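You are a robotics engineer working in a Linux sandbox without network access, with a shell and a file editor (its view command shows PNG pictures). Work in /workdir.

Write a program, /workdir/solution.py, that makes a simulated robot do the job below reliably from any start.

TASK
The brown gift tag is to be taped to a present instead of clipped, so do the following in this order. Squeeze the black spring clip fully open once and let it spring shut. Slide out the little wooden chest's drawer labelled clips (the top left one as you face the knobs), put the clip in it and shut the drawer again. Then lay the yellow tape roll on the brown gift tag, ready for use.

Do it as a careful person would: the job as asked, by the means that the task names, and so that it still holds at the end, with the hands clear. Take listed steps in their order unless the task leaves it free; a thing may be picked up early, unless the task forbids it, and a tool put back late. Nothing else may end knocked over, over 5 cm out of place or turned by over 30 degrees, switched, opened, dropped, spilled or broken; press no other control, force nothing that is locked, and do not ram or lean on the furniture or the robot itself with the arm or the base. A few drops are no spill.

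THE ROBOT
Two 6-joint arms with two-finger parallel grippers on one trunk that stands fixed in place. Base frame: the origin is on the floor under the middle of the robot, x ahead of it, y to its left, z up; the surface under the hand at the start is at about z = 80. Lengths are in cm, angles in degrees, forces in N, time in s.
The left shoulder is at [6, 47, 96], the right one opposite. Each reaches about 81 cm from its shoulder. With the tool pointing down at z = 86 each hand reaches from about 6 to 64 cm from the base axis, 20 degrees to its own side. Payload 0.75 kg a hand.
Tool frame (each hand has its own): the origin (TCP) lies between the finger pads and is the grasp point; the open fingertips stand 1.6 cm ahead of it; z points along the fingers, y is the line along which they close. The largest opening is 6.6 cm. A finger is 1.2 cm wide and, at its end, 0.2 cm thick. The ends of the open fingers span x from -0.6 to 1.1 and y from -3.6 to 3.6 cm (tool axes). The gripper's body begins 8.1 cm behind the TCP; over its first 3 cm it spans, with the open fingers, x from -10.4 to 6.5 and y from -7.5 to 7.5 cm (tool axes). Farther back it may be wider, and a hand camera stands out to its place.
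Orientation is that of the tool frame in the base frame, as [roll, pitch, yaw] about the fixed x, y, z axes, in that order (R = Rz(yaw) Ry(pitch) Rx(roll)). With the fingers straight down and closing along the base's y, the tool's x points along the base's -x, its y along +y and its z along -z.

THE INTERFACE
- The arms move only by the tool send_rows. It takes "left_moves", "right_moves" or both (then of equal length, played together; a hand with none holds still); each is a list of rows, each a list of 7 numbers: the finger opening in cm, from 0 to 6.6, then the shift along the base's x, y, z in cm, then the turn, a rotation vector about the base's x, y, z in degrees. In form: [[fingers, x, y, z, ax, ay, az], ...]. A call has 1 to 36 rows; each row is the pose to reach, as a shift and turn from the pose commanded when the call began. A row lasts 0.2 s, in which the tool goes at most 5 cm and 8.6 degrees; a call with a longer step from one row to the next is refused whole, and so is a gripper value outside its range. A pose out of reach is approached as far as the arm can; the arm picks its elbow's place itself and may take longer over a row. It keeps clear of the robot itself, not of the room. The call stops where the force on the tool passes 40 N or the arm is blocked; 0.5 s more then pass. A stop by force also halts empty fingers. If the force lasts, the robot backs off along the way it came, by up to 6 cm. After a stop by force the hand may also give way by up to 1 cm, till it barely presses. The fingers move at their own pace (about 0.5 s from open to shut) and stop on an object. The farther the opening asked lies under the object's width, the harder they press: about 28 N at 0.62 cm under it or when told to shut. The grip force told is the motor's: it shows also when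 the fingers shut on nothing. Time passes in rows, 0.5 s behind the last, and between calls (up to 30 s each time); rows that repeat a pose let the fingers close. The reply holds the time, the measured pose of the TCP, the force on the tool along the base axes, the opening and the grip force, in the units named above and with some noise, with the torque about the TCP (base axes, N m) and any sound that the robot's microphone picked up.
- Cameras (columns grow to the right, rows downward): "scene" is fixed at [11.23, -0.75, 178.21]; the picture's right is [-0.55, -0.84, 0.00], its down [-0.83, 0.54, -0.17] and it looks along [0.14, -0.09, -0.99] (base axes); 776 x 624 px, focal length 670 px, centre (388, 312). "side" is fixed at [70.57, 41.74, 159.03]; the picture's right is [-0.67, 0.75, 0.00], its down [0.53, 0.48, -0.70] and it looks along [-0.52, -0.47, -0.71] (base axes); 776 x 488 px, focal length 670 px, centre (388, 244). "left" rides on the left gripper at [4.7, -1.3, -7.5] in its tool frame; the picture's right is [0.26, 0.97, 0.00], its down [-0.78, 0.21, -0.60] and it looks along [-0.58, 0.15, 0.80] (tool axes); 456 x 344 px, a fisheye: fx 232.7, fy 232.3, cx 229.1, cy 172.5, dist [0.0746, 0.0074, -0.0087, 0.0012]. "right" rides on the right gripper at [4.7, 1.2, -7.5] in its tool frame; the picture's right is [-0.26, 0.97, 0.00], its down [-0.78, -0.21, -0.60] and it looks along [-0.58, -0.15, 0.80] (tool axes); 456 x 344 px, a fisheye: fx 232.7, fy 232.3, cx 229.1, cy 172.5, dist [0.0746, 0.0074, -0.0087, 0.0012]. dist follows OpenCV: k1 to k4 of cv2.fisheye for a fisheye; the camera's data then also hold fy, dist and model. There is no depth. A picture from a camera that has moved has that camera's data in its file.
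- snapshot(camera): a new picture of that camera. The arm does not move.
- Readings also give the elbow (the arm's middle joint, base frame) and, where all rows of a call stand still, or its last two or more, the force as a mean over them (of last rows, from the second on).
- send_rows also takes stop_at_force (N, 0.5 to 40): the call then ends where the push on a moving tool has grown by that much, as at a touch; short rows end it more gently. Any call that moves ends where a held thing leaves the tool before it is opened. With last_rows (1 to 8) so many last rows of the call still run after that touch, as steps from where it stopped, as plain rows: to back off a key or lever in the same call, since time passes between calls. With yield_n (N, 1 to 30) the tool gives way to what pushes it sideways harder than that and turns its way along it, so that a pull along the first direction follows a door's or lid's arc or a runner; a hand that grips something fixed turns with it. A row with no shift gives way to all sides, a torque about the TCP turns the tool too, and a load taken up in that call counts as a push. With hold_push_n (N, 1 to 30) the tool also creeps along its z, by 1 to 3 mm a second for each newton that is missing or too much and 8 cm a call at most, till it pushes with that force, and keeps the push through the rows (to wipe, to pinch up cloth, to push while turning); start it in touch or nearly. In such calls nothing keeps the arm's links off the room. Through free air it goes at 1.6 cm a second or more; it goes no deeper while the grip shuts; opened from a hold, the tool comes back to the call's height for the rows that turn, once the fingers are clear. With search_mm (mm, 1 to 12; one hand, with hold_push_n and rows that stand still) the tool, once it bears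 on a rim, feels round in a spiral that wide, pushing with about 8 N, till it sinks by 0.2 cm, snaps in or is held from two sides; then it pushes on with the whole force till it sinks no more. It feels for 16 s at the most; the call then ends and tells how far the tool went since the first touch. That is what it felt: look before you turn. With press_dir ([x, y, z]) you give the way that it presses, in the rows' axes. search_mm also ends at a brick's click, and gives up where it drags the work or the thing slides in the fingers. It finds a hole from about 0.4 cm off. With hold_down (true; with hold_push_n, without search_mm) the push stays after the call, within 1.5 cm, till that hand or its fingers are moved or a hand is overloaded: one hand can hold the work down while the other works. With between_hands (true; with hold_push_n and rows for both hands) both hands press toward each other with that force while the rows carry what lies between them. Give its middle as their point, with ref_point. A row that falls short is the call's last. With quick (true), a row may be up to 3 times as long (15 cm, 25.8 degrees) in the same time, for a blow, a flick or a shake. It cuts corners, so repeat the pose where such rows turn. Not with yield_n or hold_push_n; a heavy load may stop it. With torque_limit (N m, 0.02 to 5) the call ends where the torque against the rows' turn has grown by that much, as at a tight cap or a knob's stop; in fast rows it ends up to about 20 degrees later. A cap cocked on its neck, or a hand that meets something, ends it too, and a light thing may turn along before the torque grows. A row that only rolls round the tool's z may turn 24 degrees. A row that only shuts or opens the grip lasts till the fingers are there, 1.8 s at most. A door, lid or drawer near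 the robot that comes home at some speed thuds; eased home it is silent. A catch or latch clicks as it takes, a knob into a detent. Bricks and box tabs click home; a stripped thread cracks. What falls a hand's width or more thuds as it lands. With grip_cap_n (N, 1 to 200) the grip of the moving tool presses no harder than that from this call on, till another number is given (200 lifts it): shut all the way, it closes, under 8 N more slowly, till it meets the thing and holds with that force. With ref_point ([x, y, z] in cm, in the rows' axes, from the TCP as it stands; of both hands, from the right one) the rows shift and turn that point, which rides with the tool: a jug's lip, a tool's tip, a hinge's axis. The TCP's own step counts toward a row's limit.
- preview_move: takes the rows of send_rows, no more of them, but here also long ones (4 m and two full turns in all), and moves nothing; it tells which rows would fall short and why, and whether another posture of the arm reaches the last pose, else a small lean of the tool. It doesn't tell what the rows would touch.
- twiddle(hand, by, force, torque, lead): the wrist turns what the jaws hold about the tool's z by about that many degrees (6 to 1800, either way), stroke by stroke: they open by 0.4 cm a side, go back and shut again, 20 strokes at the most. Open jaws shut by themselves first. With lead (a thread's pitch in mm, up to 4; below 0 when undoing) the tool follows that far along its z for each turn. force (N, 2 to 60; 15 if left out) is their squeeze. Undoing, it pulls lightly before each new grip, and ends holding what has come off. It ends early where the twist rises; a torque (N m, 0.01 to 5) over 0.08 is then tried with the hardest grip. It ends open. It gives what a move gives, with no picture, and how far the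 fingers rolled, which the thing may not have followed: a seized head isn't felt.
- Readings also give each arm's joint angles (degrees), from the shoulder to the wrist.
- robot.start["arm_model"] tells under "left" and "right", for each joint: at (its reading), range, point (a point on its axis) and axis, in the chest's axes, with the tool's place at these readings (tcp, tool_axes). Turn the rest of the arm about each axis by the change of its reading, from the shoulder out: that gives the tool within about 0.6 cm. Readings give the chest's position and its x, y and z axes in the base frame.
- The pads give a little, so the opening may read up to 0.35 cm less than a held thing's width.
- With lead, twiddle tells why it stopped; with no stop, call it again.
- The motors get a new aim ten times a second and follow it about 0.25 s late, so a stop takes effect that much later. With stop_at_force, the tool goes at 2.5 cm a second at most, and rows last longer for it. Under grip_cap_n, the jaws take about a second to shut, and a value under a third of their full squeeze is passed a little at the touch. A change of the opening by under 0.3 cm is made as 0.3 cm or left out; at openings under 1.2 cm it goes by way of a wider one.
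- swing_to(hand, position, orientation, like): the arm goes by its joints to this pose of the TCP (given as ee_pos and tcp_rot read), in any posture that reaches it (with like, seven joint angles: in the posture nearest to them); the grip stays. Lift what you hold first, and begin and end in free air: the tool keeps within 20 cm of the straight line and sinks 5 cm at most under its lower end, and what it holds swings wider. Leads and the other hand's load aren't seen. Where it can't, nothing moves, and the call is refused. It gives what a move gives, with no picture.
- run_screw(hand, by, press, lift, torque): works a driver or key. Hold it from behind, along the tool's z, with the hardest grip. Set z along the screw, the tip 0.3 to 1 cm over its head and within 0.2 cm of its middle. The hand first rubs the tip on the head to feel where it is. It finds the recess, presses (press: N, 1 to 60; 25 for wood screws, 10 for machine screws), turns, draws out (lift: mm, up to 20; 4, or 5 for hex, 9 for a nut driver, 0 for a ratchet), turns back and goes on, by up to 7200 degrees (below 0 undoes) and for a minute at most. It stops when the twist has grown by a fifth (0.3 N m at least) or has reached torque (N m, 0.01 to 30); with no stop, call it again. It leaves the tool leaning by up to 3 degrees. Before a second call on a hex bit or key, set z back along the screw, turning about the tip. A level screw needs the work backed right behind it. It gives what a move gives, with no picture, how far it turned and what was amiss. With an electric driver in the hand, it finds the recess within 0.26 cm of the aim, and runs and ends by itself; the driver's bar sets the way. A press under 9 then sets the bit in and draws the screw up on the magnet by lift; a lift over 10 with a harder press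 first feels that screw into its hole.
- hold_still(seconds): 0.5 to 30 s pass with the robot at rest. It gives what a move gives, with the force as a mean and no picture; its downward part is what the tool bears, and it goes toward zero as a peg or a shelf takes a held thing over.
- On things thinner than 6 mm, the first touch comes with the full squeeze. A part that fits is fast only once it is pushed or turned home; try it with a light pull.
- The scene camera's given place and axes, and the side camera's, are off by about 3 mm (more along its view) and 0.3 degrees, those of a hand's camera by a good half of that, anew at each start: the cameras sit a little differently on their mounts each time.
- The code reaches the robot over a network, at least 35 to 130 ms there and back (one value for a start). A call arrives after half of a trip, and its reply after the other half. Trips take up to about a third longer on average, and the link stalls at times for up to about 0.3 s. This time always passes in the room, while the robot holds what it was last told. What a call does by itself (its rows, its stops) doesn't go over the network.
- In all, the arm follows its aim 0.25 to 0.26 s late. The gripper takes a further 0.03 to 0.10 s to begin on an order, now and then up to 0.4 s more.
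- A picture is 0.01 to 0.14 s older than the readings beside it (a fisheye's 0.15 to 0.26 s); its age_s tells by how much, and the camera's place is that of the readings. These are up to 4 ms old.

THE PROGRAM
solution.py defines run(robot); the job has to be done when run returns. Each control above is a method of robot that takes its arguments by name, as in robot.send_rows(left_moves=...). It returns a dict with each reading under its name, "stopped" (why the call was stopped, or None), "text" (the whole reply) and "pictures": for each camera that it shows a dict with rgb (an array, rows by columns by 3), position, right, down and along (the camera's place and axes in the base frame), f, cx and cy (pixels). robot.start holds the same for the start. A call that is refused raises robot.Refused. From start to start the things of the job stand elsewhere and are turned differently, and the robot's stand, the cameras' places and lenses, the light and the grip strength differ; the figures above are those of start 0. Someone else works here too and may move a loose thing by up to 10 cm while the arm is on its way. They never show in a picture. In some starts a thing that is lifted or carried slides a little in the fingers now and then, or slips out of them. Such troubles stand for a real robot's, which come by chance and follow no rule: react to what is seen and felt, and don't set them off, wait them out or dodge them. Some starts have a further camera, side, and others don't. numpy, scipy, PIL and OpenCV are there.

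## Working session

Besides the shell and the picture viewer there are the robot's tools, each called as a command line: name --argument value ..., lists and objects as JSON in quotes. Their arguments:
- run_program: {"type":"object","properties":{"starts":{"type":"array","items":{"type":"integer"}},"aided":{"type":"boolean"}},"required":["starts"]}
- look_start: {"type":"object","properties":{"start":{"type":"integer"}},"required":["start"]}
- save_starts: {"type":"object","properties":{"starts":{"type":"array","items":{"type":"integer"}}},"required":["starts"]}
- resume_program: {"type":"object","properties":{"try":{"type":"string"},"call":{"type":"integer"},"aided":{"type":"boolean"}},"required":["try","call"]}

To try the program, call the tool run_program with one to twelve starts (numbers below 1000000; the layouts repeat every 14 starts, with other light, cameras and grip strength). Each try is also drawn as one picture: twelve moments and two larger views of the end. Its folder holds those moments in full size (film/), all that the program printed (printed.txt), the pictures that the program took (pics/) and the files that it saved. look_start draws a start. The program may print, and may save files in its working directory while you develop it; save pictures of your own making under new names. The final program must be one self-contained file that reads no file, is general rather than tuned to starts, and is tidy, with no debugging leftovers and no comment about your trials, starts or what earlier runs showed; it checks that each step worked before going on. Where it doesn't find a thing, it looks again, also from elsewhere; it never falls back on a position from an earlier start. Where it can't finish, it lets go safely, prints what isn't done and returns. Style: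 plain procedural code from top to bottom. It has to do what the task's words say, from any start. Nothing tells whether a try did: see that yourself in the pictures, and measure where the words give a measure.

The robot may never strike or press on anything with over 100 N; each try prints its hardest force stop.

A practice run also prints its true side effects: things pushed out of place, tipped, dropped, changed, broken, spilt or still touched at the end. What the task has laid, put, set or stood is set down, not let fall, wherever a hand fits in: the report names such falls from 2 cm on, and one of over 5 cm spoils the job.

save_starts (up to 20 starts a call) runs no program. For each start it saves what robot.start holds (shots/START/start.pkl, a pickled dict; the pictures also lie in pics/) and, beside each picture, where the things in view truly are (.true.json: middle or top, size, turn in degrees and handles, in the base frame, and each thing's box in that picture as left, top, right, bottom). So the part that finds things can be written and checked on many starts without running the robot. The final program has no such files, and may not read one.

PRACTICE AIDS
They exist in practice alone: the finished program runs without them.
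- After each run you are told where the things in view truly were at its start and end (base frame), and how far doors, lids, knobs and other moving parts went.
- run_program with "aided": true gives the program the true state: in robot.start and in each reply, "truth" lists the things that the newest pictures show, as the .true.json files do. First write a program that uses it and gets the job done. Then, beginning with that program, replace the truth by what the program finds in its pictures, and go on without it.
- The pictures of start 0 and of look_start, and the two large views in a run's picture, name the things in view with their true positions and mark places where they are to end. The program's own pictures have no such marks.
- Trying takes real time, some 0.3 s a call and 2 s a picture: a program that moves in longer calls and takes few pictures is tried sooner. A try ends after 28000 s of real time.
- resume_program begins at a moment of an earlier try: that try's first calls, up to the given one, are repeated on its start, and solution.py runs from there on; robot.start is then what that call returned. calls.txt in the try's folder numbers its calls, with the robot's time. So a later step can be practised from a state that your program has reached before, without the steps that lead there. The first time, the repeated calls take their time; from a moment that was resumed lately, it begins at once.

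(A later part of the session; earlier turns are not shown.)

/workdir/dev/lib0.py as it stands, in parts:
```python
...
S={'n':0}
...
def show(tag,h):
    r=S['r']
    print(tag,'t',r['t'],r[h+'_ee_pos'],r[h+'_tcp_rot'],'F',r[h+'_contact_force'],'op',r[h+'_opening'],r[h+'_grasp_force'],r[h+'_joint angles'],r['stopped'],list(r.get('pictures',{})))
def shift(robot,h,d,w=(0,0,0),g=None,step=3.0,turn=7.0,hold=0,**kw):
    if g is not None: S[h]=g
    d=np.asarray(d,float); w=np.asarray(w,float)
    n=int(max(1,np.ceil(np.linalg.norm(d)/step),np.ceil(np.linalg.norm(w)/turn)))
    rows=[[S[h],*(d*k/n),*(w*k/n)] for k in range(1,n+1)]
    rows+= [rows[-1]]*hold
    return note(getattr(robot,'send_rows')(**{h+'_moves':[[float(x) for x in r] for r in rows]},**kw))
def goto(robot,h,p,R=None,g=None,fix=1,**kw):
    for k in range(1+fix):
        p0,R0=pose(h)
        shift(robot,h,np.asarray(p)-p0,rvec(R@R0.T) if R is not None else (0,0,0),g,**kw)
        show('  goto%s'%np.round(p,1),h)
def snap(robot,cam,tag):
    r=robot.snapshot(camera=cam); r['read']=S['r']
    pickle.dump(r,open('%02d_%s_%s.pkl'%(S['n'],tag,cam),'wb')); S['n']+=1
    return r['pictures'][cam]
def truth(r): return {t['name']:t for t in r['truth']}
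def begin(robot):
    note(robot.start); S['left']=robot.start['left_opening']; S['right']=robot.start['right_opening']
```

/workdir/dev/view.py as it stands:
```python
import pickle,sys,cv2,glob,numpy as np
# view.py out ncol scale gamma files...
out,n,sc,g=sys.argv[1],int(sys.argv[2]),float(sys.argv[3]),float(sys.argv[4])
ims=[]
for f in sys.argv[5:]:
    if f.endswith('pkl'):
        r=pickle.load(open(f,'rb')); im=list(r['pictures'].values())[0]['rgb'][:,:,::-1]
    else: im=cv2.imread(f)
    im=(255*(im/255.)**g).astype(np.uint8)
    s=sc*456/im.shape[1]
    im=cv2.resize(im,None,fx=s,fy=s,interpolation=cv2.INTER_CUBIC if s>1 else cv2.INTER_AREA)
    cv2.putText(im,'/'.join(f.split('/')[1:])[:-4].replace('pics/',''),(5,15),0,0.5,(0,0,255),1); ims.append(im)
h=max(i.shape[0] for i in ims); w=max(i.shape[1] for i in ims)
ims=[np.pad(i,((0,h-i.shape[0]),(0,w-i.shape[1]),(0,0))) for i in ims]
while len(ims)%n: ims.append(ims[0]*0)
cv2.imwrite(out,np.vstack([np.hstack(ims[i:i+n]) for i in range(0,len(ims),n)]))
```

View /workdir/dev/v.png

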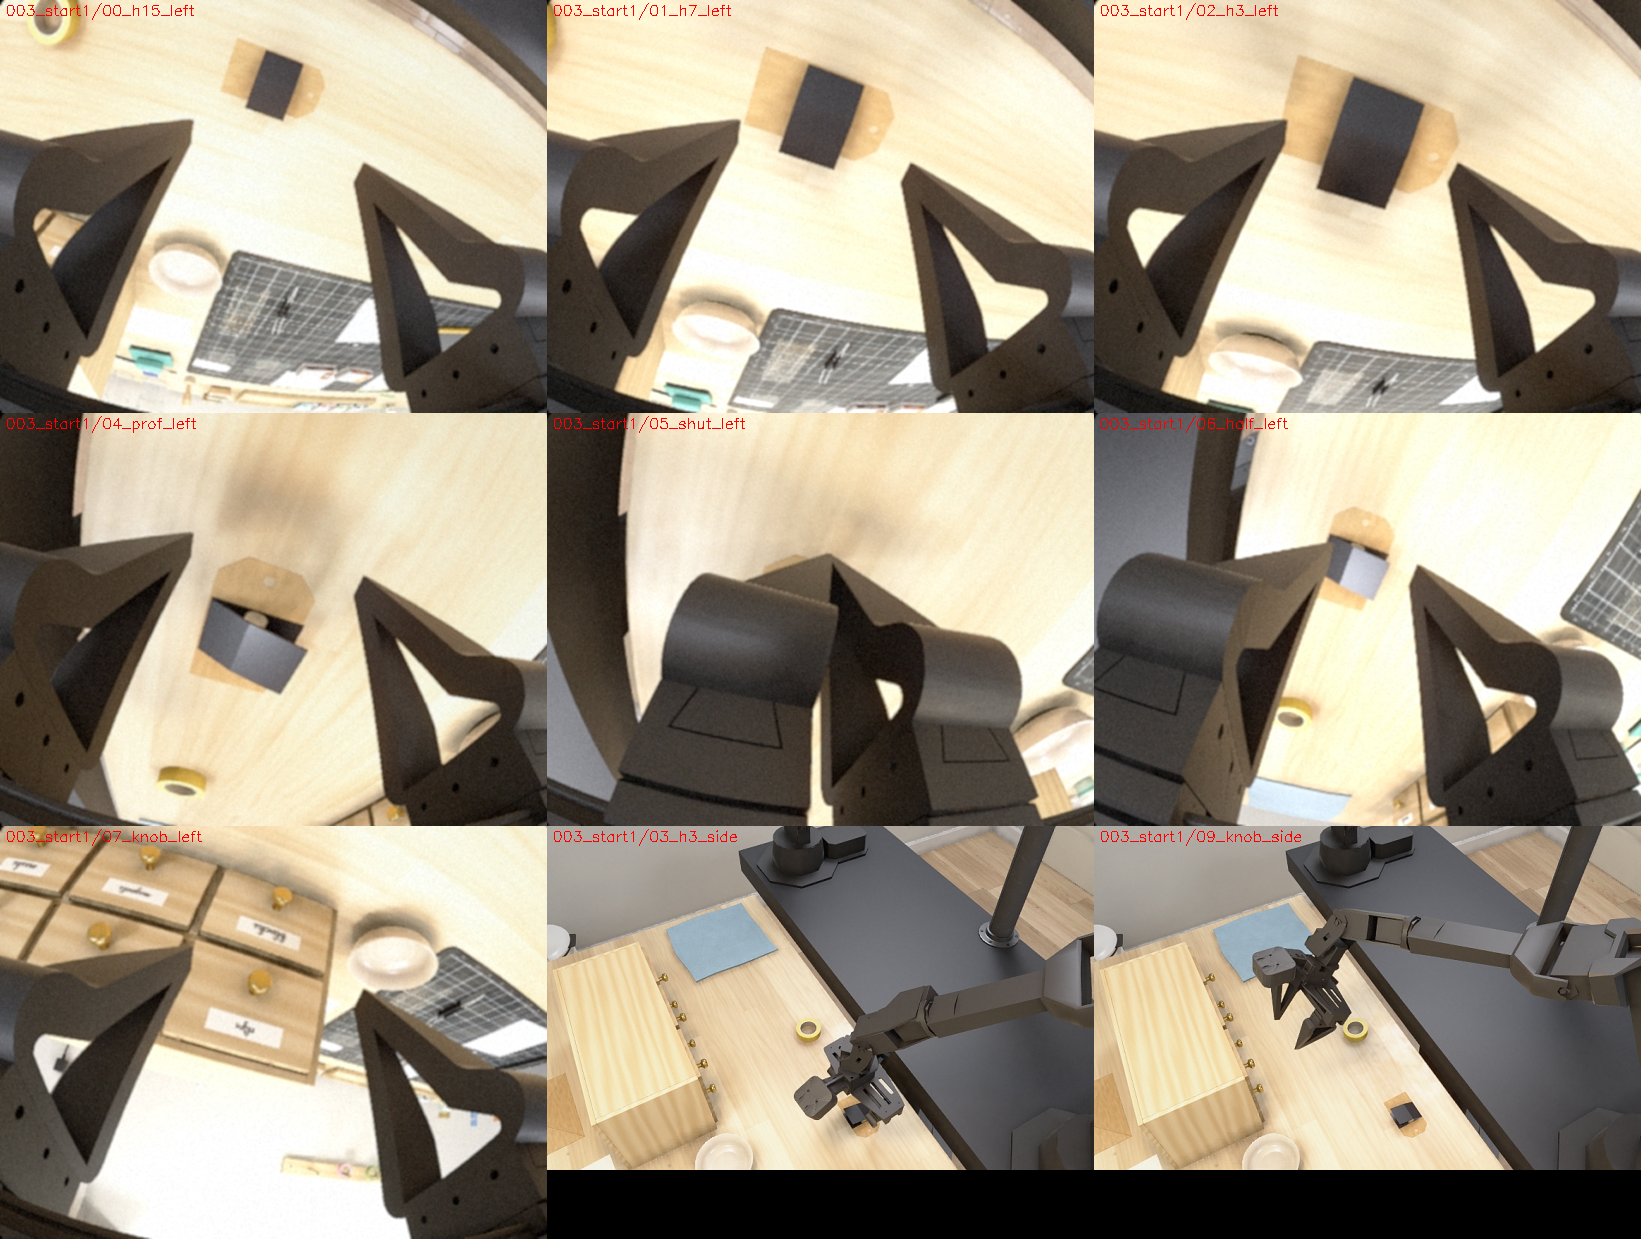

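```bash
cd /workdir; cat > dev/cam.py <<'E'
import numpy as np, cv2, pickle
from scipy.spatial.transform import Rotation as Rot
def axes(p): return np.array([p['right'],p['down'],p['along']],float).T
def project(p,P,R=None,t=None):
    R=axes(p) if R is None else R; t=np.array(p['position']) if t is None else t
    q=(np.asarray(P,float)-t)@R
    if p.get('model')=='fisheye':
        r=np.hypot(q[...,0],q[...,1])+1e-12; th=np.arctan2(r,q[...,2]); k=p['dist']
        d=th*(1+k[0]*th**2+k[1]*th**4+k[2]*th**6+k[3]*th**8)/r
        return np.stack([p['f']*d*q[...,0]+p['cx'],p['fy']*d*q[...,1]+p['cy']],-1)
    return np.stack([p['f']*q[...,0]/q[...,2]+p['cx'],p['f']*q[...,1]/q[...,2]+p['cy']],-1)
def load(f):
    r=pickle.load(open(f,'rb')); return list(r['pictures'].values())[0],r.get('read'),r
def toolpose(r,h): return np.array(r[h+'_ee_pos']),Rot.from_euler('xyz',r[h+'_tcp_rot'],degrees=True).as_matrix()
E
python3 - <<'E'
import sys; sys.path.insert(0,'dev')
from cam import *
np.set_printoptions(precision=3,suppress=True)
ims=[]
for s in range(8):
    st=pickle.load(open(f'shots/{s}/start.pkl','rb'))
    for h in ['left','right']:
        p=st['pictures'][h]; t,R=toolpose(st,h)
        print(s,h,R.T@(p['position']-t),(R.T@axes(p)).T.ravel(),p['f'],p['fy'],p['cx'],p['cy'],p['dist'],p['rgb'].shape)
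        P=np.array([[x,y,1.6] for y in(-3.3,3.3) for x in(-0.6,0.6,1.1)])@R.T+t
        im=cv2.resize((255*(p['rgb'][:,:,::-1]/255.)**0.7).astype(np.uint8),None,fx=2,fy=2,interpolation=cv2.INTER_CUBIC)
        for u in project(p,P): cv2.circle(im,tuple(np.round(u*2+0.5).astype(int)),2,(0,0,255),-1)
        if s<6: ims.append(im[160:360,260:660])
cv2.imwrite('dev/v.png',np.vstack([np.hstack(ims[i:i+4]) for i in range(0,len(ims),4)]))
E
```

```text
0 left [ 4.717 -1.283 -7.427] [ 0.255  0.967 -0.001 -0.776  0.204 -0.597 -0.577  0.153  0.802] 232.7 232.3 229.1 172.5 [ 0.075  0.007 -0.009  0.001] (344, 456, 3)
0 right [ 4.74   1.269 -7.541] [-0.257  0.967 -0.    -0.775 -0.206 -0.598 -0.578 -0.153  0.802] 232.7 232.3 229.1 172.5 [ 0.075  0.007 -0.009  0.001] (344, 456, 3)
1 left [ 4.649 -1.254 -7.389] [ 0.258  0.966  0.001 -0.774  0.207 -0.598 -0.578  0.153  0.802] 232.7 232.3 229.1 172.5 [ 0.075  0.007 -0.009  0.001] (344, 456, 3)
1 right [ 4.72   1.247 -7.558] [-0.254  0.967 -0.001 -0.775 -0.204 -0.598 -0.579 -0.151  0.801] 232.7 232.3 229.1 172.5 [ 0.075  0.007 -0.009  0.001] (344, 456, 3)
2 left [ 4.639 -1.253 -7.399] [ 0.256  0.967 -0.001 -0.776  0.205 -0.597 -0.576  0.154  0.802] 232.7 232.3 229.1 172.5 [ 0.075  0.007 -0.009  0.001] (344, 456, 3)
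2 right [ 4.71   1.229 -7.551] [-0.255  0.967 -0.001 -0.775 -0.205 -0.598 -0.578 -0.152  0.802] 232.7 232.3 229.1 172.5 [ 0.075  0.007 -0.009  0.001] (344, 456, 3)
3 left [ 4.651 -1.266 -7.359] [ 0.254  0.967  0.001 -0.777  0.205 -0.595 -0.575  0.15   0.804] 232.7 232.3 229.1 172.5 [ 0.075  0.007 -0.009  0.001] (344, 456, 3)
3 right [ 4.737  1.219 -7.548] [-0.256  0.967  0.002 -0.777 -0.204 -0.595 -0.575 -0.154  0.804] 232.7 232.3 229.1 172.5 [ 0.075  0.007 -0.009  0.001] (344, 456, 3)
4 left [ 4.68  -1.253 -7.429] [ 0.259  0.966 -0.001 -0.775  0.207 -0.597 -0.576  0.156  0.802] 232.7 232.3 229.1 172.5 [ 0.075  0.007 -0.009  0.001] (344, 456, 3)
4 right [ 4.723  1.227 -7.529] [-0.254  0.967 -0.001 -0.777 -0.204 -0.596 -0.577 -0.15   0.803] 232.7 232.3 229.1 172.5 [ 0.075  0.007 -0.009  0.001] (344, 456, 3)
5 left [ 4.769 -1.279 -7.364] [ 0.257  0.966  0.    -0.776  0.206 -0.597 -0.577  0.153  0.803] 232.7 232.3 229.1 172.5 [ 0.075  0.007 -0.009  0.001] (344, 456, 3)
5 right [ 4.705  1.289 -7.57 ] [-0.254  0.967  0.    -0.777 -0.204 -0.596 -0.576 -0.152  0.803] 232.7 232.3 229.1 172.5 [ 0.075  0.007 -0.009  0.001] (344, 456, 3)
6 left [ 4.649 -1.259 -7.375] [ 0.257  0.966 -0.001 -0.775  0.206 -0.597 -0.577  0.154  0.802] 232.7 232.3 229.1 172.5 [ 0.075  0.007 -0.009  0.001] (344, 456, 3)
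6 right [ 4.72   1.229 -7.541] [-0.256  0.967 -0.001 -0.775 -0.206 -0.598 -0.578 -0.152  0.802] 232.7 232.3 229.1 172.5 [ 0.075  0.007 -0.009  0.001] (344, 456, 3)
7 left [ 4.67  -1.272 -7.412] [ 0.257  0.967  0.001 -0.776  0.206 -0.597 -0.577  0.153  0.802] 232.7 232.3 229.1 172.5 [ 0.075  0.007 -0.009  0.001] (344, 456, 3)
7 right [ 4.754  1.217 -7.543] [-0.256  0.967 -0.    -0.776 -0.205 -0.597 -0.577 -0.153  0.802] 232.7 232.3 229.1 172.5 [ 0.075  0.007 -0.009  0.001] (344, 456, 3)
```

View /workdir/dev/v.png

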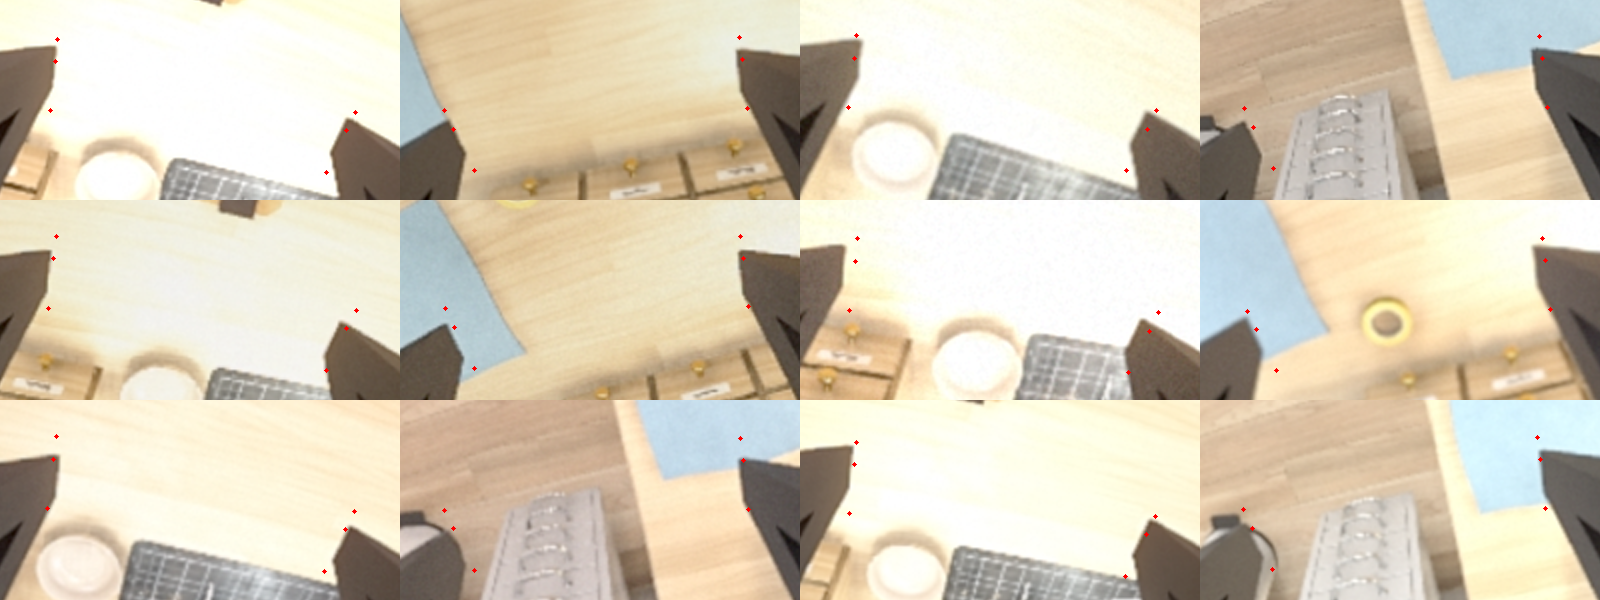

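```bash
cd /workdir; cat > dev/zoom.py <<'E'
import sys,cv2,numpy as np,pickle
def zoom(im,x0,y0,w,h,s,g=0.7,grid=10):
    c=(255*(im[y0:y0+h,x0:x0+w,::-1]/255.)**g).astype(np.uint8)
    c=cv2.resize(c,None,fx=s,fy=s,interpolation=cv2.INTER_CUBIC)
    if grid:
      for x in range((x0//grid+1)*grid,x0+w,grid):
        X=int((x-x0+0.5)*s); cv2.line(c,(X,0),(X,6),(255,0,0),1); cv2.putText(c,str(x),(X-10,18),0,0.35,(255,0,0),1)
        for y in range((y0//grid+1)*grid,y0+h,grid): cv2.circle(c,(X,int((y-y0+0.5)*s)),1,(255,0,0),-1)
      for y in range((y0//grid+1)*grid,y0+h,grid):
        Y=int((y-y0+0.5)*s); cv2.putText(c,str(y),(0,Y+4),0,0.35,(255,0,0),1)
    return c
E
python3 - <<'E'
import sys; sys.path.insert(0,'dev')
from cam import *; from zoom import *
a=load('runs/003_start1/04_prof_left.pkl')[0]['rgb']; b=load('runs/003_start1/02_h3_left.pkl')[0]['rgb']
cv2.imwrite('dev/v.png',np.hstack([zoom(a,150,110,120,140,6),zoom(b,150,40,160,140,6)]))
E
```

```text
(no output)
```

View /workdir/dev/v.png

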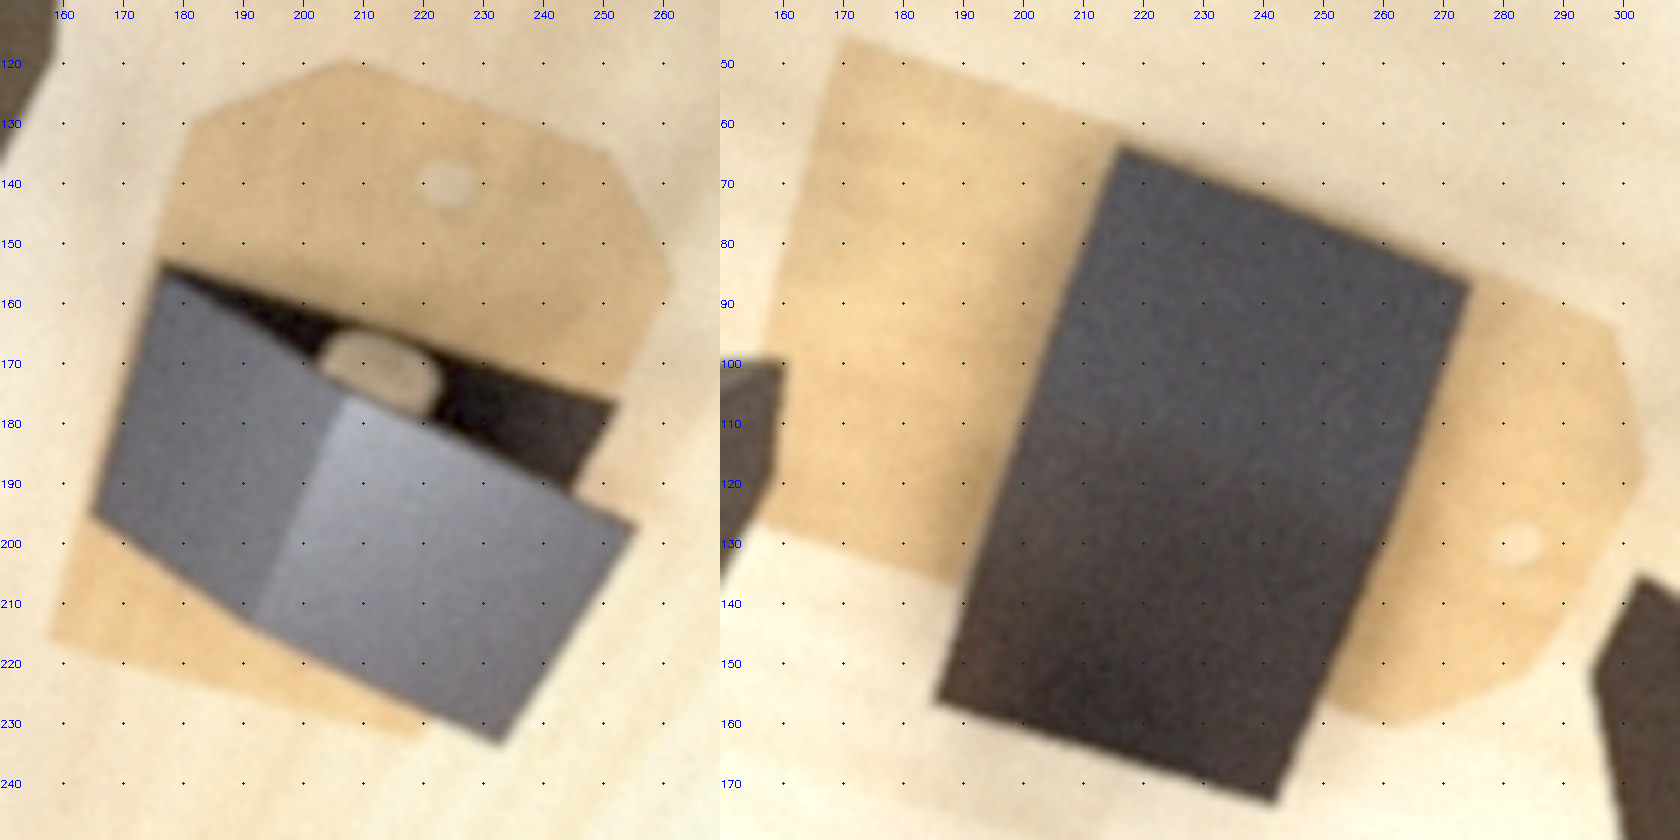

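```bash
cd /workdir; cat > dev/fit1.py <<'E'
import sys; sys.path.insert(0,'dev')
from cam import *
from scipy.optimize import least_squares
np.set_printoptions(precision=2,suppress=True)
pa,ra,_=load('runs/003_start1/04_prof_left.pkl'); pb,rb,_=load('runs/003_start1/02_h3_left.pkl')
C=np.array([29,21,80.])
def pts(s):
    cx,cy,m,mz,rx,rz,lx,lz,b,hy=s
    A=[([-2.3,4-cy,0],(181,130.5)),([-2.3+cx,4,0],(207,119)),([2.3-cx,4,0],(251,134.5)),([2.3,4-cy,0],(262,156.5)),([-2.3,-4,0],(157.3,215.5)),([2.3,-4,0],(220,232.7)),
       ([m,1.6,0.03],(176.3,152.8)),([b,1.6,0.03],(253,176.3)),([rx,1.6,rz],(207,175.5)),([rx,-1.6,rz],(191.5,213.5)),([lx,1.6,lz],(256,196.8)),([lx,-1.6,lz],(233,234)),([m,-1.6,mz],(164.3,195.5)),([0,hy,0],(224,140))]
    B=[([-2.3,-4,0],(170,45)),([2.3,-4,0],(155,126.7)),([-2.3,4-cy,0],(299,93.5)),([-2.3+cx,4,0],(304,118)),([2.3-cx,4,0],(284,152.5)),([2.3,4-cy,0],(261.5,161)),
       ([m,-1.6,0.03],(215.5,63.3)),([m,1.6,0.03],(275,86.7)),([lx,-1.6,lz],(185,156.7)),([lx,1.6,lz],(242.3,173.8)),([0,hy,0],(282,130.3))]
    return A,B
def cam(p,x): return Rot.from_rotvec(np.radians(x[:3])).as_matrix()@axes(p),p['position']+x[3:]
def res(x):
    A,B=pts(x[12:]); o=[]
    for p,L,y in((pa,A,x[:6]),(pb,B,x[6:12])):
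        o.append((project(p,np.array([l[0] for l in L])+C,*cam(p,y))-np.array([l[1] for l in L])).ravel())
    return np.concatenate(o)
r=least_squares(res,np.r_[np.zeros(12),1,1,-2.2,.2,0,1.3,2.3,2,2.3,3.2])
print(r.x[:6],r.x[6:12],r.x[12:],np.std(r.fun))
for p,rd,y in((pa,ra,r.x[:6]),(pb,rb,r.x[6:12])):
    t,R=toolpose(rd,'left'); D=Rot.from_rotvec(np.radians(y[:3])).as_matrix()
    print('tcp err',p['position']+y[3:]+D@(t-p['position'])-t, 'rot err in tool',R.T@y[:3])
E
python3 dev/fit1.py
```

```text
[-0.15  0.1   5.78 -0.47 -0.1   0.55] [-0.94 -0.57  5.47 -0.04 -0.25  0.63] [ 1.08  1.03 -2.2   0.29 -0.31  1.21  2.4   1.89  2.4   3.17] 0.7002825548446563
tcp err [-0.03  0.03  0.56] rot err in tool [ 0.15 -0.18 -5.78]
tcp err [-0.1   0.07  0.65] rot err in tool [ 0.94 -0.57 -5.47]
```

```bash
cd /workdir; cat > dev/kin.py <<'E'
import numpy as np, pickle, cv2
def rot(v): return cv2.Rodrigues(np.radians(np.asarray(v,float)))[0]
def rvec(R):
    from scipy.spatial.transform import Rotation
    return np.degrees(Rotation.from_matrix(R).as_rotvec())
DOWN=np.diag([-1.,1.,-1.])
J=[0,1,3,4,5,6]
def arm(st,h):
    m=st['arm_model'][h]; c=np.array(st['chest position'])
    return dict(at=np.array(m['at'])[J],rng=np.array(m['range'])[J],pt=np.array(m['point'])[J]+c,ax=np.array(m['axis'])[J],tcp=np.array(m['tcp'])+c,R=np.array(m['tool_axes']).T)
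def fk(a,q):
    R=np.eye(3);t=np.zeros(3);P=[];A=[]
    for p,x,d in zip(a['pt'],a['ax'],q-a['at']):
        P.append(R@p+t);A.append(R@x)
        Q=rot(x*d); t=t+R@(p-Q@p); R=R@Q
    return R@a['tcp']+t,R@a['R'],np.array(P),np.array(A)
def ik(a,p,R,q):
    q=np.array(q,float)
    for i in range(60):
        t,Q,P,A=fk(a,q)
        e=np.r_[p-t,rvec(R@Q.T)*0.3]
        if np.abs(e).max()<0.02: break
        M=np.vstack([np.cross(A,t-P).T*np.pi/180,A.T*0.3])
        d=np.linalg.solve(M.T@M+1e-3*np.eye(6),M.T@e)
        q=np.clip(q+d*min(1,20/np.abs(d).max()),a['rng'][:,0],a['rng'][:,1])
    return q,np.abs(e).max()
def path(a,q,p,R,n=10):
    t,Q,_,_=fk(a,q); w=rvec(R@Q.T); worst=0
    for k in range(1,n+1):
        q,e=ik(a,t+(p-t)*k/n,rot(w*k/n)@Q,q); worst=max(worst,e)
    return q,worst
E
python3 - <<'E'
import sys; sys.path.insert(0,'dev')
from kin import *
np.set_printoptions(precision=1,suppress=True)
st=pickle.load(open('shots/1/start.pkl','rb'))
L=arm(st,'left');Rr=arm(st,'right')
print(fk(L,np.array([59.4,28.3,75.6,-34.6,62.0,72.6]))[:2])
al=25
for yaw in (0,-30,30):
  for roll in (45,):
    Y=rot([0,0,yaw])
    RL=Y@rot([-roll,0,0])@DOWN
    u=np.sin(np.radians(al))*RL[:,2]-np.cos(np.radians(al))*RL[:,0]; v=RL[:,1]
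    P=np.array([33,3,85.])
    print('yaw',yaw,'zL',RL[:,2],'v',v,'u',u,path(L,L['at'],P,RL))
    for s in (1,-1):
        z=v; x=s*u; RR=np.array([x,np.cross(z,x),z]).T
        q0,_=path(Rr,Rr['at'],P,Y@rot([90-roll,0,0])@DOWN)
        for d in (-170,0,170):
            print('   ',s,ik(Rr,P,RR,np.r_[q0[:5],d]))
for P in ([49.5,10.8,91.2],[54.5,0.8,91.2],[44,0.8,91.2],[39,10.8,91.2],[52,0.8,91]):
  for tilt in (0,20,35,50,70):
    print(P,tilt,[path(L,L['at'],np.array(P),rot([0,0,yaw])@rot([0,-tilt,0])@DOWN) for yaw in (0,-40)])
E
```

```text
(array([42.2,  5.4, 96.1]), array([[-0.8, -0. ,  0.6],
       [-0. ,  1. ,  0. ],
       [-0.6,  0. , -0.8]]))
yaw 0 zL [ 0.  -0.7 -0.7] v [ 0.   0.7 -0.7] u [ 0.9 -0.3 -0.3] (array([ 47.9,  26.8, 107.6,  73.6,  29.7, -13.9]), np.float64(0.012001274062453682))
    1 (array([  53. ,   33.3,   95.2,   64.7,   28. , -154.9]), np.float64(0.005692446421051088))
    1 (array([  53. ,   33.3,   95.2,   64.5,   28. , -154.7]), np.float64(0.006272747491093895))
    1 (array([ 52.9,  33.2,  96.2,  68. ,  27.4, 175. ]), np.float64(5.794957631783792))
    -1 (array([  55.4,   32.1,   95.5,   58.5,   22.1, -175. ]), np.float64(32.9942586340571))
    -1 (array([53. , 33.3, 95.3, 64.9, 28.1, 24.9]), np.float64(0.012855106641849086))
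    -1 (array([53. , 33.3, 95.2, 64.6, 28.1, 25.3]), np.float64(0.012916529681019293))
yaw -30 zL [-0.4 -0.6 -0.7] v [ 0.4  0.6 -0.7] u [ 0.6 -0.7 -0.3] (array([ 43. ,  35.8,  90.4,  55.3,  56.9, -20.3]), np.float64(0.004108481490184754))
    1 (array([ 62.1,  30.2, 101.2, -21.6,   4. , -41.9]), np.float64(0.018246835404586267))
    1 (array([ 62.2,  30.2, 101.3, -25.1,   4. , -38.4]), np.float64(0.019340481233372224))
    1 (array([ 62.2,  30.1, 101.3, 155. ,  -3.9, 141.4]), np.float64(0.018277140131594313))
    -1 (array([  62.5,   30.1,  102.5,  -64.9,    2.4, -175. ]), np.float64(0.8145063171607668))
    -1 (array([ 62.1,  30.2, 101.2, -20.8,   3.9, 137.2]), np.float64(0.018358918534389913))
    -1 (array([ 62.2,  30.2, 101.3, -24.4,   3.9, 140.8]), np.float64(0.01952967155786355))
yaw 30 zL [ 0.4 -0.6 -0.7] v [-0.4  0.6 -0.7] u [ 0.9  0.2 -0.3] (array([ 57.9,  23.1, 114.5, -27. ,  -3. , 115.5]), np.float64(0.040217153638477526))
    1 (array([  47.9,   42.9,   76.7,   53. ,   57.4, -165.9]), np.float64(0.001298547982652185))
    1 (array([  47.9,   42.9,   76.6,   52.9,   57.4, -165.9]), np.float64(0.001818295700880278))
    1 (array([ 47.9,  42.8,  77. ,  53.4,  57.2, 175. ]), np.float64(3.909640484289438))
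    -1 (array([  48.7,   41.4,   78.6,   53.1,   53.6, -175. ]), np.float64(36.54193398363053))
    -1 (array([47.9, 42.9, 76.7, 53. , 57.5, 14. ]), np.float64(0.004154749513626871))
    -1 (array([48. , 42.9, 76.6, 53. , 57.5, 14.1]), np.float64(0.004284297271132102))
[49.5, 10.8, 91.2] 0 [(array([39.7, 49.2, 40.7,  0. , 90.1, 39.7]), np.float64(0.010080039114401395)), (array([39.8, 49.2, 40.8,  0. , 90.1, -0.3]), np.float64(0.010166698950406295))]
[49.5, 10.8, 91.2] 20 [(array([ 44.6,  35.7,  67.7, -15.6,  63. ,  50. ]), np.float64(0.002749425098827356)), (array([39.7, 32. , 74.1,  0.1, 53.9, -0.4]), np.float64(0.0036816522340863077))]
[49.5, 10.8, 91.2] 35 [(array([ 48.5,  30.9,  80.9, -34.7,  48.9,  67.2]), np.float64(0.0032977716812340146)), (array([39.7, 25.1, 90.7,  0.2, 29.2, -0.4]), np.float64(0.014369439825886617))]
[49.5, 10.8, 91.2] 50 [(array([ 52. ,  29.6,  90.7, -62.1,  43. ,  93.6]), np.float64(0.010671028274531261)), (array([ 39.7,  22.3, 103.3,   1.8,   4.5,  -2. ]), np.float64(0.019502603179851974))]
[49.5, 10.8, 91.2] 70 [(array([ 55.6,  33.1,  98.4, -96.9,  51.4, 127.6]), np.float64(0.015280464601488575)), (array([  39.8,   25.1,  113.9, -175. ,   28.7,  175. ]), np.float64(0.6670326609936736))]
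[54.5, 0.8, 91.2] 0 [(array([43.6, 60.2, 22. ,  0. , 89.1, 43.5]), np.float64(3.750527536587434)), (array([43.6, 60.2, 22. ,  0. , 89.1,  3.5]), np.float64(3.7490024451797197))]
[54.5, 0.8, 91.2] 20 [(array([ 47.9,  60.7,  22. , -14.5,  80.1,  47.7]), np.float64(1.4478965836627253)), (array([44. , 65.8, 11.2, -1.4, 81.1,  3.9]), np.float64(0.42401337196048766))]
[54.5, 0.8, 91.2] 35 [(array([ 51.3,  62.3,  22.2, -27.7,  73.8,  53.9]), np.float64(0.012066908569448032)), (array([44.3, 46.7, 52.4, -3.5, 46.1,  5.9]), np.float64(0.01168705413920357))]
[54.5, 0.8, 91.2] 50 [(array([ 54.3,  52.3,  48.4, -48.6,  55.9,  74.1]), np.float64(0.016993078020338004)), (array([ 44.7,  40. ,  71.7, -11.3,  18.7,  13.7]), np.float64(0.008816413726333395))]
[54.5, 0.8, 91.2] 70 [(array([ 57.2,  52. ,  61. , -81.7,  52.9, 104.3]), np.float64(0.014500476099936321)), (array([  45. ,   39.7,   85.5, -162.2,   15.7,  164.5]), np.float64(0.015372113899018307))]
[44, 0.8, 91.2] 0 [(array([ 50.5,  64.4,  11.2,   0. , 102.5,  50.5]), np.float64(0.43562971590757177)), (array([ 50.5,  64.4,  11.2,   0. , 102.5,  10.5]), np.float64(0.434430706038858))]
[44, 0.8, 91.2] 20 [(array([ 56. ,  46.3,  48.4, -17.1,  74.4,  59. ]), np.float64(0.011937148352233395)), (array([51.9, 39.3, 61.2, -4.7, 60. , 13.5]), np.float64(0.00445575882622509))]
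[44, 0.8, 91.2] 35 [(array([ 60.1,  40.9,  63. , -34.3,  61.7,  72.9]), np.float64(0.0050725856082865445)), (array([ 53. ,  31.3,  80.1, -13. ,  35. ,  21.4]), np.float64(0.0029671521250496267))]
[44, 0.8, 91.2] 50 [(array([ 63.8,  39.5,  72.6, -55.7,  56.2,  91.7]), np.float64(0.003967479371890903)), (array([ 54.1,  27.9,  93.6, -49. ,  14.3,  57.3]), np.float64(0.014131596844563946))]
[44, 0.8, 91.2] 70 [(array([ 67.4,  42.6,  79.8, -83.7,  60.7, 116.6]), np.float64(0.007325131729974288)), (array([  55.3,   29.9,  104.6, -147.4,   27.5,  155.8]), np.float64(0.014521687106527157))]
[39, 10.8, 91.2] 0 [(array([47.6, 29.7, 75.6,  0. , 74.7, 47.6]), np.float64(0.0016935679467460915)), (array([47.6, 29.7, 75.6,  0. , 74.7,  7.6]), np.float64(0.0017605505016951802))]
[39, 10.8, 91.2] 20 [(array([ 54.1,  22.5,  90.1, -19.2,  57. ,  63.1]), np.float64(0.00144367142046529)), (array([48.9, 18.2, 96.8, -4.2, 45.4, 11.3]), np.float64(0.0020722190632219946))]
[39, 10.8, 91.2] 35 [(array([ 59.2,  20.1,  98.9, -40.6,  49.1,  83.2]), np.float64(0.006030311540769558)), (array([ 49.9,  12.9, 110.1, -14.6,  23.1,  21.6]), np.float64(0.003139905485190216))]
[39, 10.8, 91.2] 50 [(array([ 63.9,  20.8, 105.8, -65.3,  49.2, 107.6]), np.float64(0.007708733713225243)), (array([  51.1,   11.3,  121. , -100.9,    8.6,  108.2]), np.float64(0.019268343805687718))]
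[39, 10.8, 91.2] 70 [(array([ 68.5,  26.4, 111.2, -91.6,  61. , 134.2]), np.float64(0.010229801683564688)), (array([  52.3,   16.2,  130.7, -161. ,   37.9,  169. ]), np.float64(0.016433517165796607))]
[52, 0.8, 91] 0 [(array([45.1, 60.1, 22. ,  0. , 91.1, 45.1]), np.float64(2.8922471091171253)), (array([45.1, 60.1, 22. ,  0. , 91.1,  5.1]), np.float64(2.8905408072435375))]
[52, 0.8, 91] 20 [(array([ 49.7,  65.3,  12.6, -15.1,  86.4,  48.2]), np.float64(0.5283397268018186)), (array([45.7, 57.5, 27.5, -2. , 75.1,  5.8]), np.float64(0.017403256214762304))]
[52, 0.8, 91] 35 [(array([ 53.2,  53.8,  39.2, -29.8,  67.3,  60. ]), np.float64(0.010755862248640113)), (array([46.2, 42.3, 61. , -5.3, 42.1,  9. ]), np.float64(0.00821681376274377))]
[52, 0.8, 91] 50 [(array([ 56.4,  48.5,  56.1, -51. ,  55. ,  79.3]), np.float64(0.010066254855711776)), (array([ 46.7,  36.8,  78. , -18.8,  16.2,  22.4]), np.float64(0.008295644311946888))]
[52, 0.8, 91] 70 [(array([ 59.5,  49.4,  66.6, -83.1,  54.6, 108.3]), np.float64(0.01128465703003556)), (array([  47.2,   37.2,   90.7, -158.5,   19. ,  162. ]), np.float64(0.018885468544756))]
```

```bash
cd /workdir; cat > dev/e2.py <<'E'
def run(robot):
    begin(robot)
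    c=np.array([29.0,21,80.0])
    al=25
    R=rot([0,-al,0])@DOWN@rot([0,0,5.6])
    g=c+[-0.75,0,0.4-0.6]-1.6*R[:,2]
    goto(robot,'left',g-7*R[:,2],R,g=5.0)
    snap(robot,'left','pre')
    goto(robot,'left',g-2*R[:,2],R)
    snap(robot,'left','pre')
    goto(robot,'left',g,R,step=1)
    snap(robot,'left','at')
    shift(robot,'left',[0,0,0],g=0,hold=6,grip_cap_n=12); show('shut','left')
    snap(robot,'left','shut')
    goto(robot,'left',g+[0,0,6],R,fix=0)
    snap(robot,'left','lift')
    RL=rot([-45,0,0])@DOWN
    P=np.array([32,5,86.])
    goto(robot,'left',P,RL@rot([0,0,5.6]))
    snap(robot,'left','pres')
    print(truth(S['r'])['spring clip'])
    u=np.sin(np.radians(al))*RL[:,2]-np.cos(np.radians(al))*RL[:,0]; v=RL[:,1]; n=np.cross(u,v)
    G=P+1.6*RL[:,2]+u*(0.75+1.8)+n*0.5
    RR=np.array([-u,np.cross(v,-u),v]).T
    goto(robot,'right',G-16*v,rot([45,0,0])@DOWN,fix=0,step=4.5)
    goto(robot,'right',G-8*v,RR)
    snap(robot,'right','mouthside')
    goto(robot,'right',G-4*v,RR)
    snap(robot,'right','mouthside')
    snap(robot,'side','mouthside')
    goto(robot,'right',G-14*v,RR,fix=0)
    shift(robot,'right',[0,0,0],v*180,turn=20); show('roll','right')
    RR=np.array([u,np.cross(v,u),v]).T
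    goto(robot,'right',G-8*v,RR)
    snap(robot,'right','leverside')
    goto(robot,'right',G-4*v,RR)
    snap(robot,'right','leverside')
    snap(robot,'left','leverside')
    snap(robot,'side','leverside')
E
cat dev/lib0.py dev/e2.py > solution.py
```

```text
(no output)
```

run_program --starts '[1]' --aided true

```text
start 1: the program ran to its end; ended at 31 s after 34 calls; force stops 1, the hardest at 46 N; side effects: spring clip is still touched; spring clip jaw is still touched; picture: runs/004_start1/film.png
truly, at the start (base frame, cm): spring clip jaw middle [29.1, 21.0, 81.2], turned to -0.0 degrees (shut 0.0, open 28.0); clips drawer middle [56.6, 5.8, 90.9], slid to 0.0 (shut 0.0, open 10.5); spring clip middle [29.1, 21.0, 80.6], turned -90.0 degrees; yellow paper tape roll middle [28.4, 1.0, 80.7], turned -114.0 degrees; kraft gift tag middle [29.0, 21.0, 80.0], turned -90.0 degrees; wiping cloth middle [34.3, -32.7, 80.3], its own corners [[23.6, -23.0, 80.4], [24.4, -42.7, 80.3], [44.3, -42.0, 80.3], [43.5, -22.3, 80.4]], 100% lying open; scrap dish middle [52.5, 18.5, 81.5], turned -90.0 degrees; buttons drawer middle [56.6, -5.0, 90.9], slid to 0.0 (shut 0.0, open 10.5); blocks drawer middle [56.6, 5.8, 83.0], slid to 0.0 (shut 0.0, open 10.5)
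truly, at the end (base frame, cm): spring clip jaw middle [33.5, 3.8, 85.2], turned to -0.0 degrees (shut 0.0, open 28.0); clips drawer middle [56.6, 5.8, 90.9], slid to 0.0 (shut 0.0, open 10.5); spring clip middle [33.3, 3.4, 84.8], turned -92.0 degrees; yellow paper tape roll middle [28.4, 1.0, 80.7], turned -114.0 degrees; kraft gift tag middle [29.3, 20.4, 80.0], turned -91.0 degrees; buttons drawer middle [56.6, -5.0, 90.9], slid to 0.0 (shut 0.0, open 10.5); thread drawer middle [56.6, -15.8, 90.9], slid to 0.0 (shut 0.0, open 10.5); magnets drawer middle [56.6, -5.0, 83.0], slid to 0.0 (shut 0.0, open 10.5); blocks drawer middle [56.6, 5.8, 83.0], slid to 0.0 (shut 0.0, open 10.5); scrap dish middle [52.5, 18.5, 81.5], turned -90.0 degrees; little drawer chest middle [59.0, -5.0, 88.2], turned -90.0 degrees; masks drawer middle [56.6, -15.8, 83.0], slid to 0.0 (shut 0.0, open 10.5); wiping cloth middle [34.3, -32.7, 80.3], its own corners [[23.6, -23.0, 80.4], [24.4, -42.7, 80.3], [44.3, -42.0, 80.3], [43.5, -22.3, 80.4]], 100% lying open; bent tweezers middle [57.7, 33.3, 81.0], turned 7.0 degrees; woodgrain stamp middle [62.0, 28.2, 80.4], turned -87.0 degrees; tweezers leg middle [57.3, 33.9, 80.7], turned to -0.0 degrees (shut 0.0, open 4.0)
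truly, parts that move: spring clip jaw turns from 0 (shut) to 28 (open) degrees: -0 at the start, -0 to -0 on the way, -0 at the end; clips drawer slides from 0 (shut) to 105 (open) mm: 0 at the start, 0 to 0 on the way, 0 at the end; buttons drawer slides from 0 (shut) to 105 (open) mm: 0 at the start, 0 to 0 on the way, 0 at the end; blocks drawer slides from 0 (shut) to 105 (open) mm: 0 at the start, 0 to 0 on the way, 0 at the end; tweezers leg turns from 0 (shut) to 4 (open) degrees: -0 at the start, -0 to -0 on the way, -0 at the end; magnets drawer slides from 0 (shut) to 105 (open) mm: 0 at the start, 0 to 0 on the way, 0 at the end; masks drawer slides from 0 (shut) to 105 (open) mm: 0 at the start, 0 to 0 on the way, 0 at the end; thread drawer slides from 0 (shut) to 105 (open) mm: 0 at the start, 0 to 0 on the way, 0 at the end
46 N (the readings are from after the stop); the commanded pose is now the measured one []
shut t 11.2 [27.52, 20.84, 81.9] [177.5, 25.4, 173.1] F [-0.6, 0.8, 0.5] op 3.17 9.7 [63.6, 10.9, 0.0, 133.4, -46.3, 31.9, 96.4] None []
  goto[27.6 21.  87.3] t 12.3 [27.2, 21.44, 86.34] [176.5, 24.4, 173.7] F [-0.5, 2.6, -10.5] op 3.17 9.9 [63.5, 3.1, 0.0, 131.6, -35.8, 40.4, 84.6] None []
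  goto[32.  5. 86.] t 15.2 [32.06, 4.83, 86.55] [-134.6, 3.3, 177.5] F [-9.7, 9.5, 3.5] op 3.17 10.3 [47.2, 21.9, 0.0, 112.8, 75.2, 29.7, -20.2] None []
  goto[32.  5. 86.] t 16.1 [32.07, 4.96, 86.18] [-135.1, 3.9, 176.0] F [-11.2, 9.8, 3.5] op 3.17 9.9 [46.9, 22.4, 0.0, 112.4, 74.2, 30.3, -20.9] None []
{'name': 'spring clip', 'centre': [33.1, 3.5, 84.8], 'size': [3.2, 4.6, 1.1], 'yaw': -92.0, 'tilt': 51, 'foot_top_z': [82.6, 87.0]}
  goto[34.5 -7.9 95.7] t 19.0 [34.36, -8.5, 95.26] [136.1, -0.2, 179.3] F [-8.1, -9.8, 0.2] op 6.6 0.1 [41.1, 10.6, 0.0, 108.8, 52.2, 41.0, 7.0] None []
  goto[34.5 -2.2 90.1] t 20.5 [34.35, -2.08, 90.06] [137.7, -16.9, 162.1] F [-7.5, -10.4, 2.7] op 6.6 0.0 [47.4, 23.0, 0.0, 101.7, 59.1, 33.7, 27.1] None []
  goto[34.5 -2.2 90.1] t 21.4 [34.47, -2.0, 90.06] [137.7, -17.0, 161.9] F [-9.9, -8.1, 1.8] op 6.6 0.1 [47.4, 23.1, 0.0, 101.6, 59.3, 33.7, 27.2] None []
  goto[34.5  0.6 87.3] t 22.5 [34.53, 0.49, 87.34] [138.0, -18.0, 161.3] F [-7.2, -9.9, 4.0] op 6.6 0.1 [49.4, 29.2, 0.0, 97.3, 61.7, 31.8, 26.7] None []
  goto[34.5  0.6 87.3] t 23.3 [34.59, 0.63, 87.24] [137.9, -17.7, 161.2] F [-8.1, -10.9, 2.9] op 6.6 0.1 [49.6, 29.4, 0.0, 97.2, 61.7, 31.2, 26.7] None []
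  goto[34.5 -6.5 94.3] t 25.1 [34.76, -6.05, 93.38] [138.3, -17.4, 162.2] F [9.6, 10.0, -4.0] op 6.6 0.0 [42.9, 15.9, 0.0, 105.6, 55.2, 39.3, 28.9] None []
roll t 27.3 [34.48, -6.37, 93.26] [-137.6, -7.4, 9.5] F [2.6, 3.5, -2.9] op 6.6 0.0 [43.2, 15.5, 0.0, 105.4, 52.1, 40.1, 175.2] None []
  goto[34.5 -2.2 90.1] t 28.1 [34.48, -6.16, 93.49] [-136.7, -6.7, 8.4] F [7.8, 6.9, -0.4] op 6.6 0.1 [43.2, 15.5, 0.0, 105.4, 53.4, 39.9, 175.3] None []
  goto[34.5 -2.2 90.1] t 28.9 [34.59, -6.09, 93.51] [-136.0, -6.4, 7.3] F [6.2, 6.0, 2.8] op 6.6 0.0 [43.1, 15.5, 0.0, 105.7, 54.6, 39.3, 175.3] None []
  goto[34.5  0.6 87.3] t 29.9 [34.69, -5.86, 93.72] [-134.9, -5.6, 6.0] F [1.8, 0.8, 6.0] op 6.6 0.1 [43.1, 15.5, 0.0, 105.7, 56.1, 39.0, 175.5] None []
  goto[34.5  0.6 87.3] t 30.8 [34.73, -5.7, 93.36] [-134.4, -4.8, 4.6] F [2.1, 0.6, 5.5] op 6.6 0.1 [43.2, 15.9, 0.0, 106.1, 57.8, 38.0, 175.4] None []
```

```bash
cd /workdir; head -9 runs/004_start1/printed.txt; python3 dev/view.py dev/v.png 4 0.9 0.8 runs/004_start1/0[0-8]*.pkl runs/004_start1/1[1]*.pkl
```

```text
  goto[24.6 21.  87.6] t 2.6 [24.55, 21.17, 88.2] [178.1, 25.1, 174.3] F [1.8, -2.6, 7.3] op 5.02 0.1 [68.5, -1.7, 0.0, 133.2, -34.5, 43.8, 87.5] None []
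  goto[24.6 21.  87.6] t 3.4 [24.51, 21.17, 87.37] [177.2, 24.8, 173.7] F [-1.5, 2.5, 6.0] op 5.02 0.0 [68.7, -0.2, 0.0, 133.3, -35.2, 43.1, 88.2] None []
  goto[26.7 21.  83.1] t 4.6 [26.52, 20.8, 83.46] [177.4, 25.0, 173.3] F [-0.1, -3.9, 6.9] op 5.02 0.0 [65.2, 7.8, 0.0, 133.4, -41.9, 35.0, 93.1] None []
  goto[26.7 21.  83.1] t 5.4 [26.84, 20.99, 83.0] [177.8, 25.1, 173.9] F [0.1, -3.7, 6.9] op 5.02 0.1 [64.5, 8.5, 0.0, 133.8, -43.2, 33.8, 94.5] None []
  goto[27.6 21.  81.3] t 6.6 [27.36, 21.03, 81.86] [177.4, 25.3, 173.2] F [-16.9, 18.1, 27.2] op 4.92 0.0 [63.7, 10.8, 0.0, 133.8, -46.4, 31.9, 96.7] None []
  goto[27.6 21.  81.3] t 7.6 [27.52, 20.83, 81.89] [177.7, 25.7, 173.8] F [0.7, -0.7, 1.6] op 5.05 1.6 [63.8, 11.0, 0.0, 133.4, -46.9, 32.0, 97.7] stopped in row 1 (left hand): the force on the tool passed its limit at 46 N (the readings are from after the stop); the commanded pose is now the measured one []
shut t 11.2 [27.52, 20.84, 81.9] [177.5, 25.4, 173.1] F [-0.6, 0.8, 0.5] op 3.17 9.7 [63.6, 10.9, 0.0, 133.4, -46.3, 31.9, 96.4] None []
  goto[27.6 21.  87.3] t 12.3 [27.2, 21.44, 86.34] [176.5, 24.4, 173.7] F [-0.5, 2.6, -10.5] op 3.17 9.9 [63.5, 3.1, 0.0, 131.6, -35.8, 40.4, 84.6] None []
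  goto[32.  5. 86.] t 15.2 [32.06, 4.83, 86.55] [-134.6, 3.3, 177.5] F [-9.7, 9.5, 3.5] op 3.17 10.3 [47.2, 21.9, 0.0, 112.8, 75.2, 29.7, -20.2] None []
```

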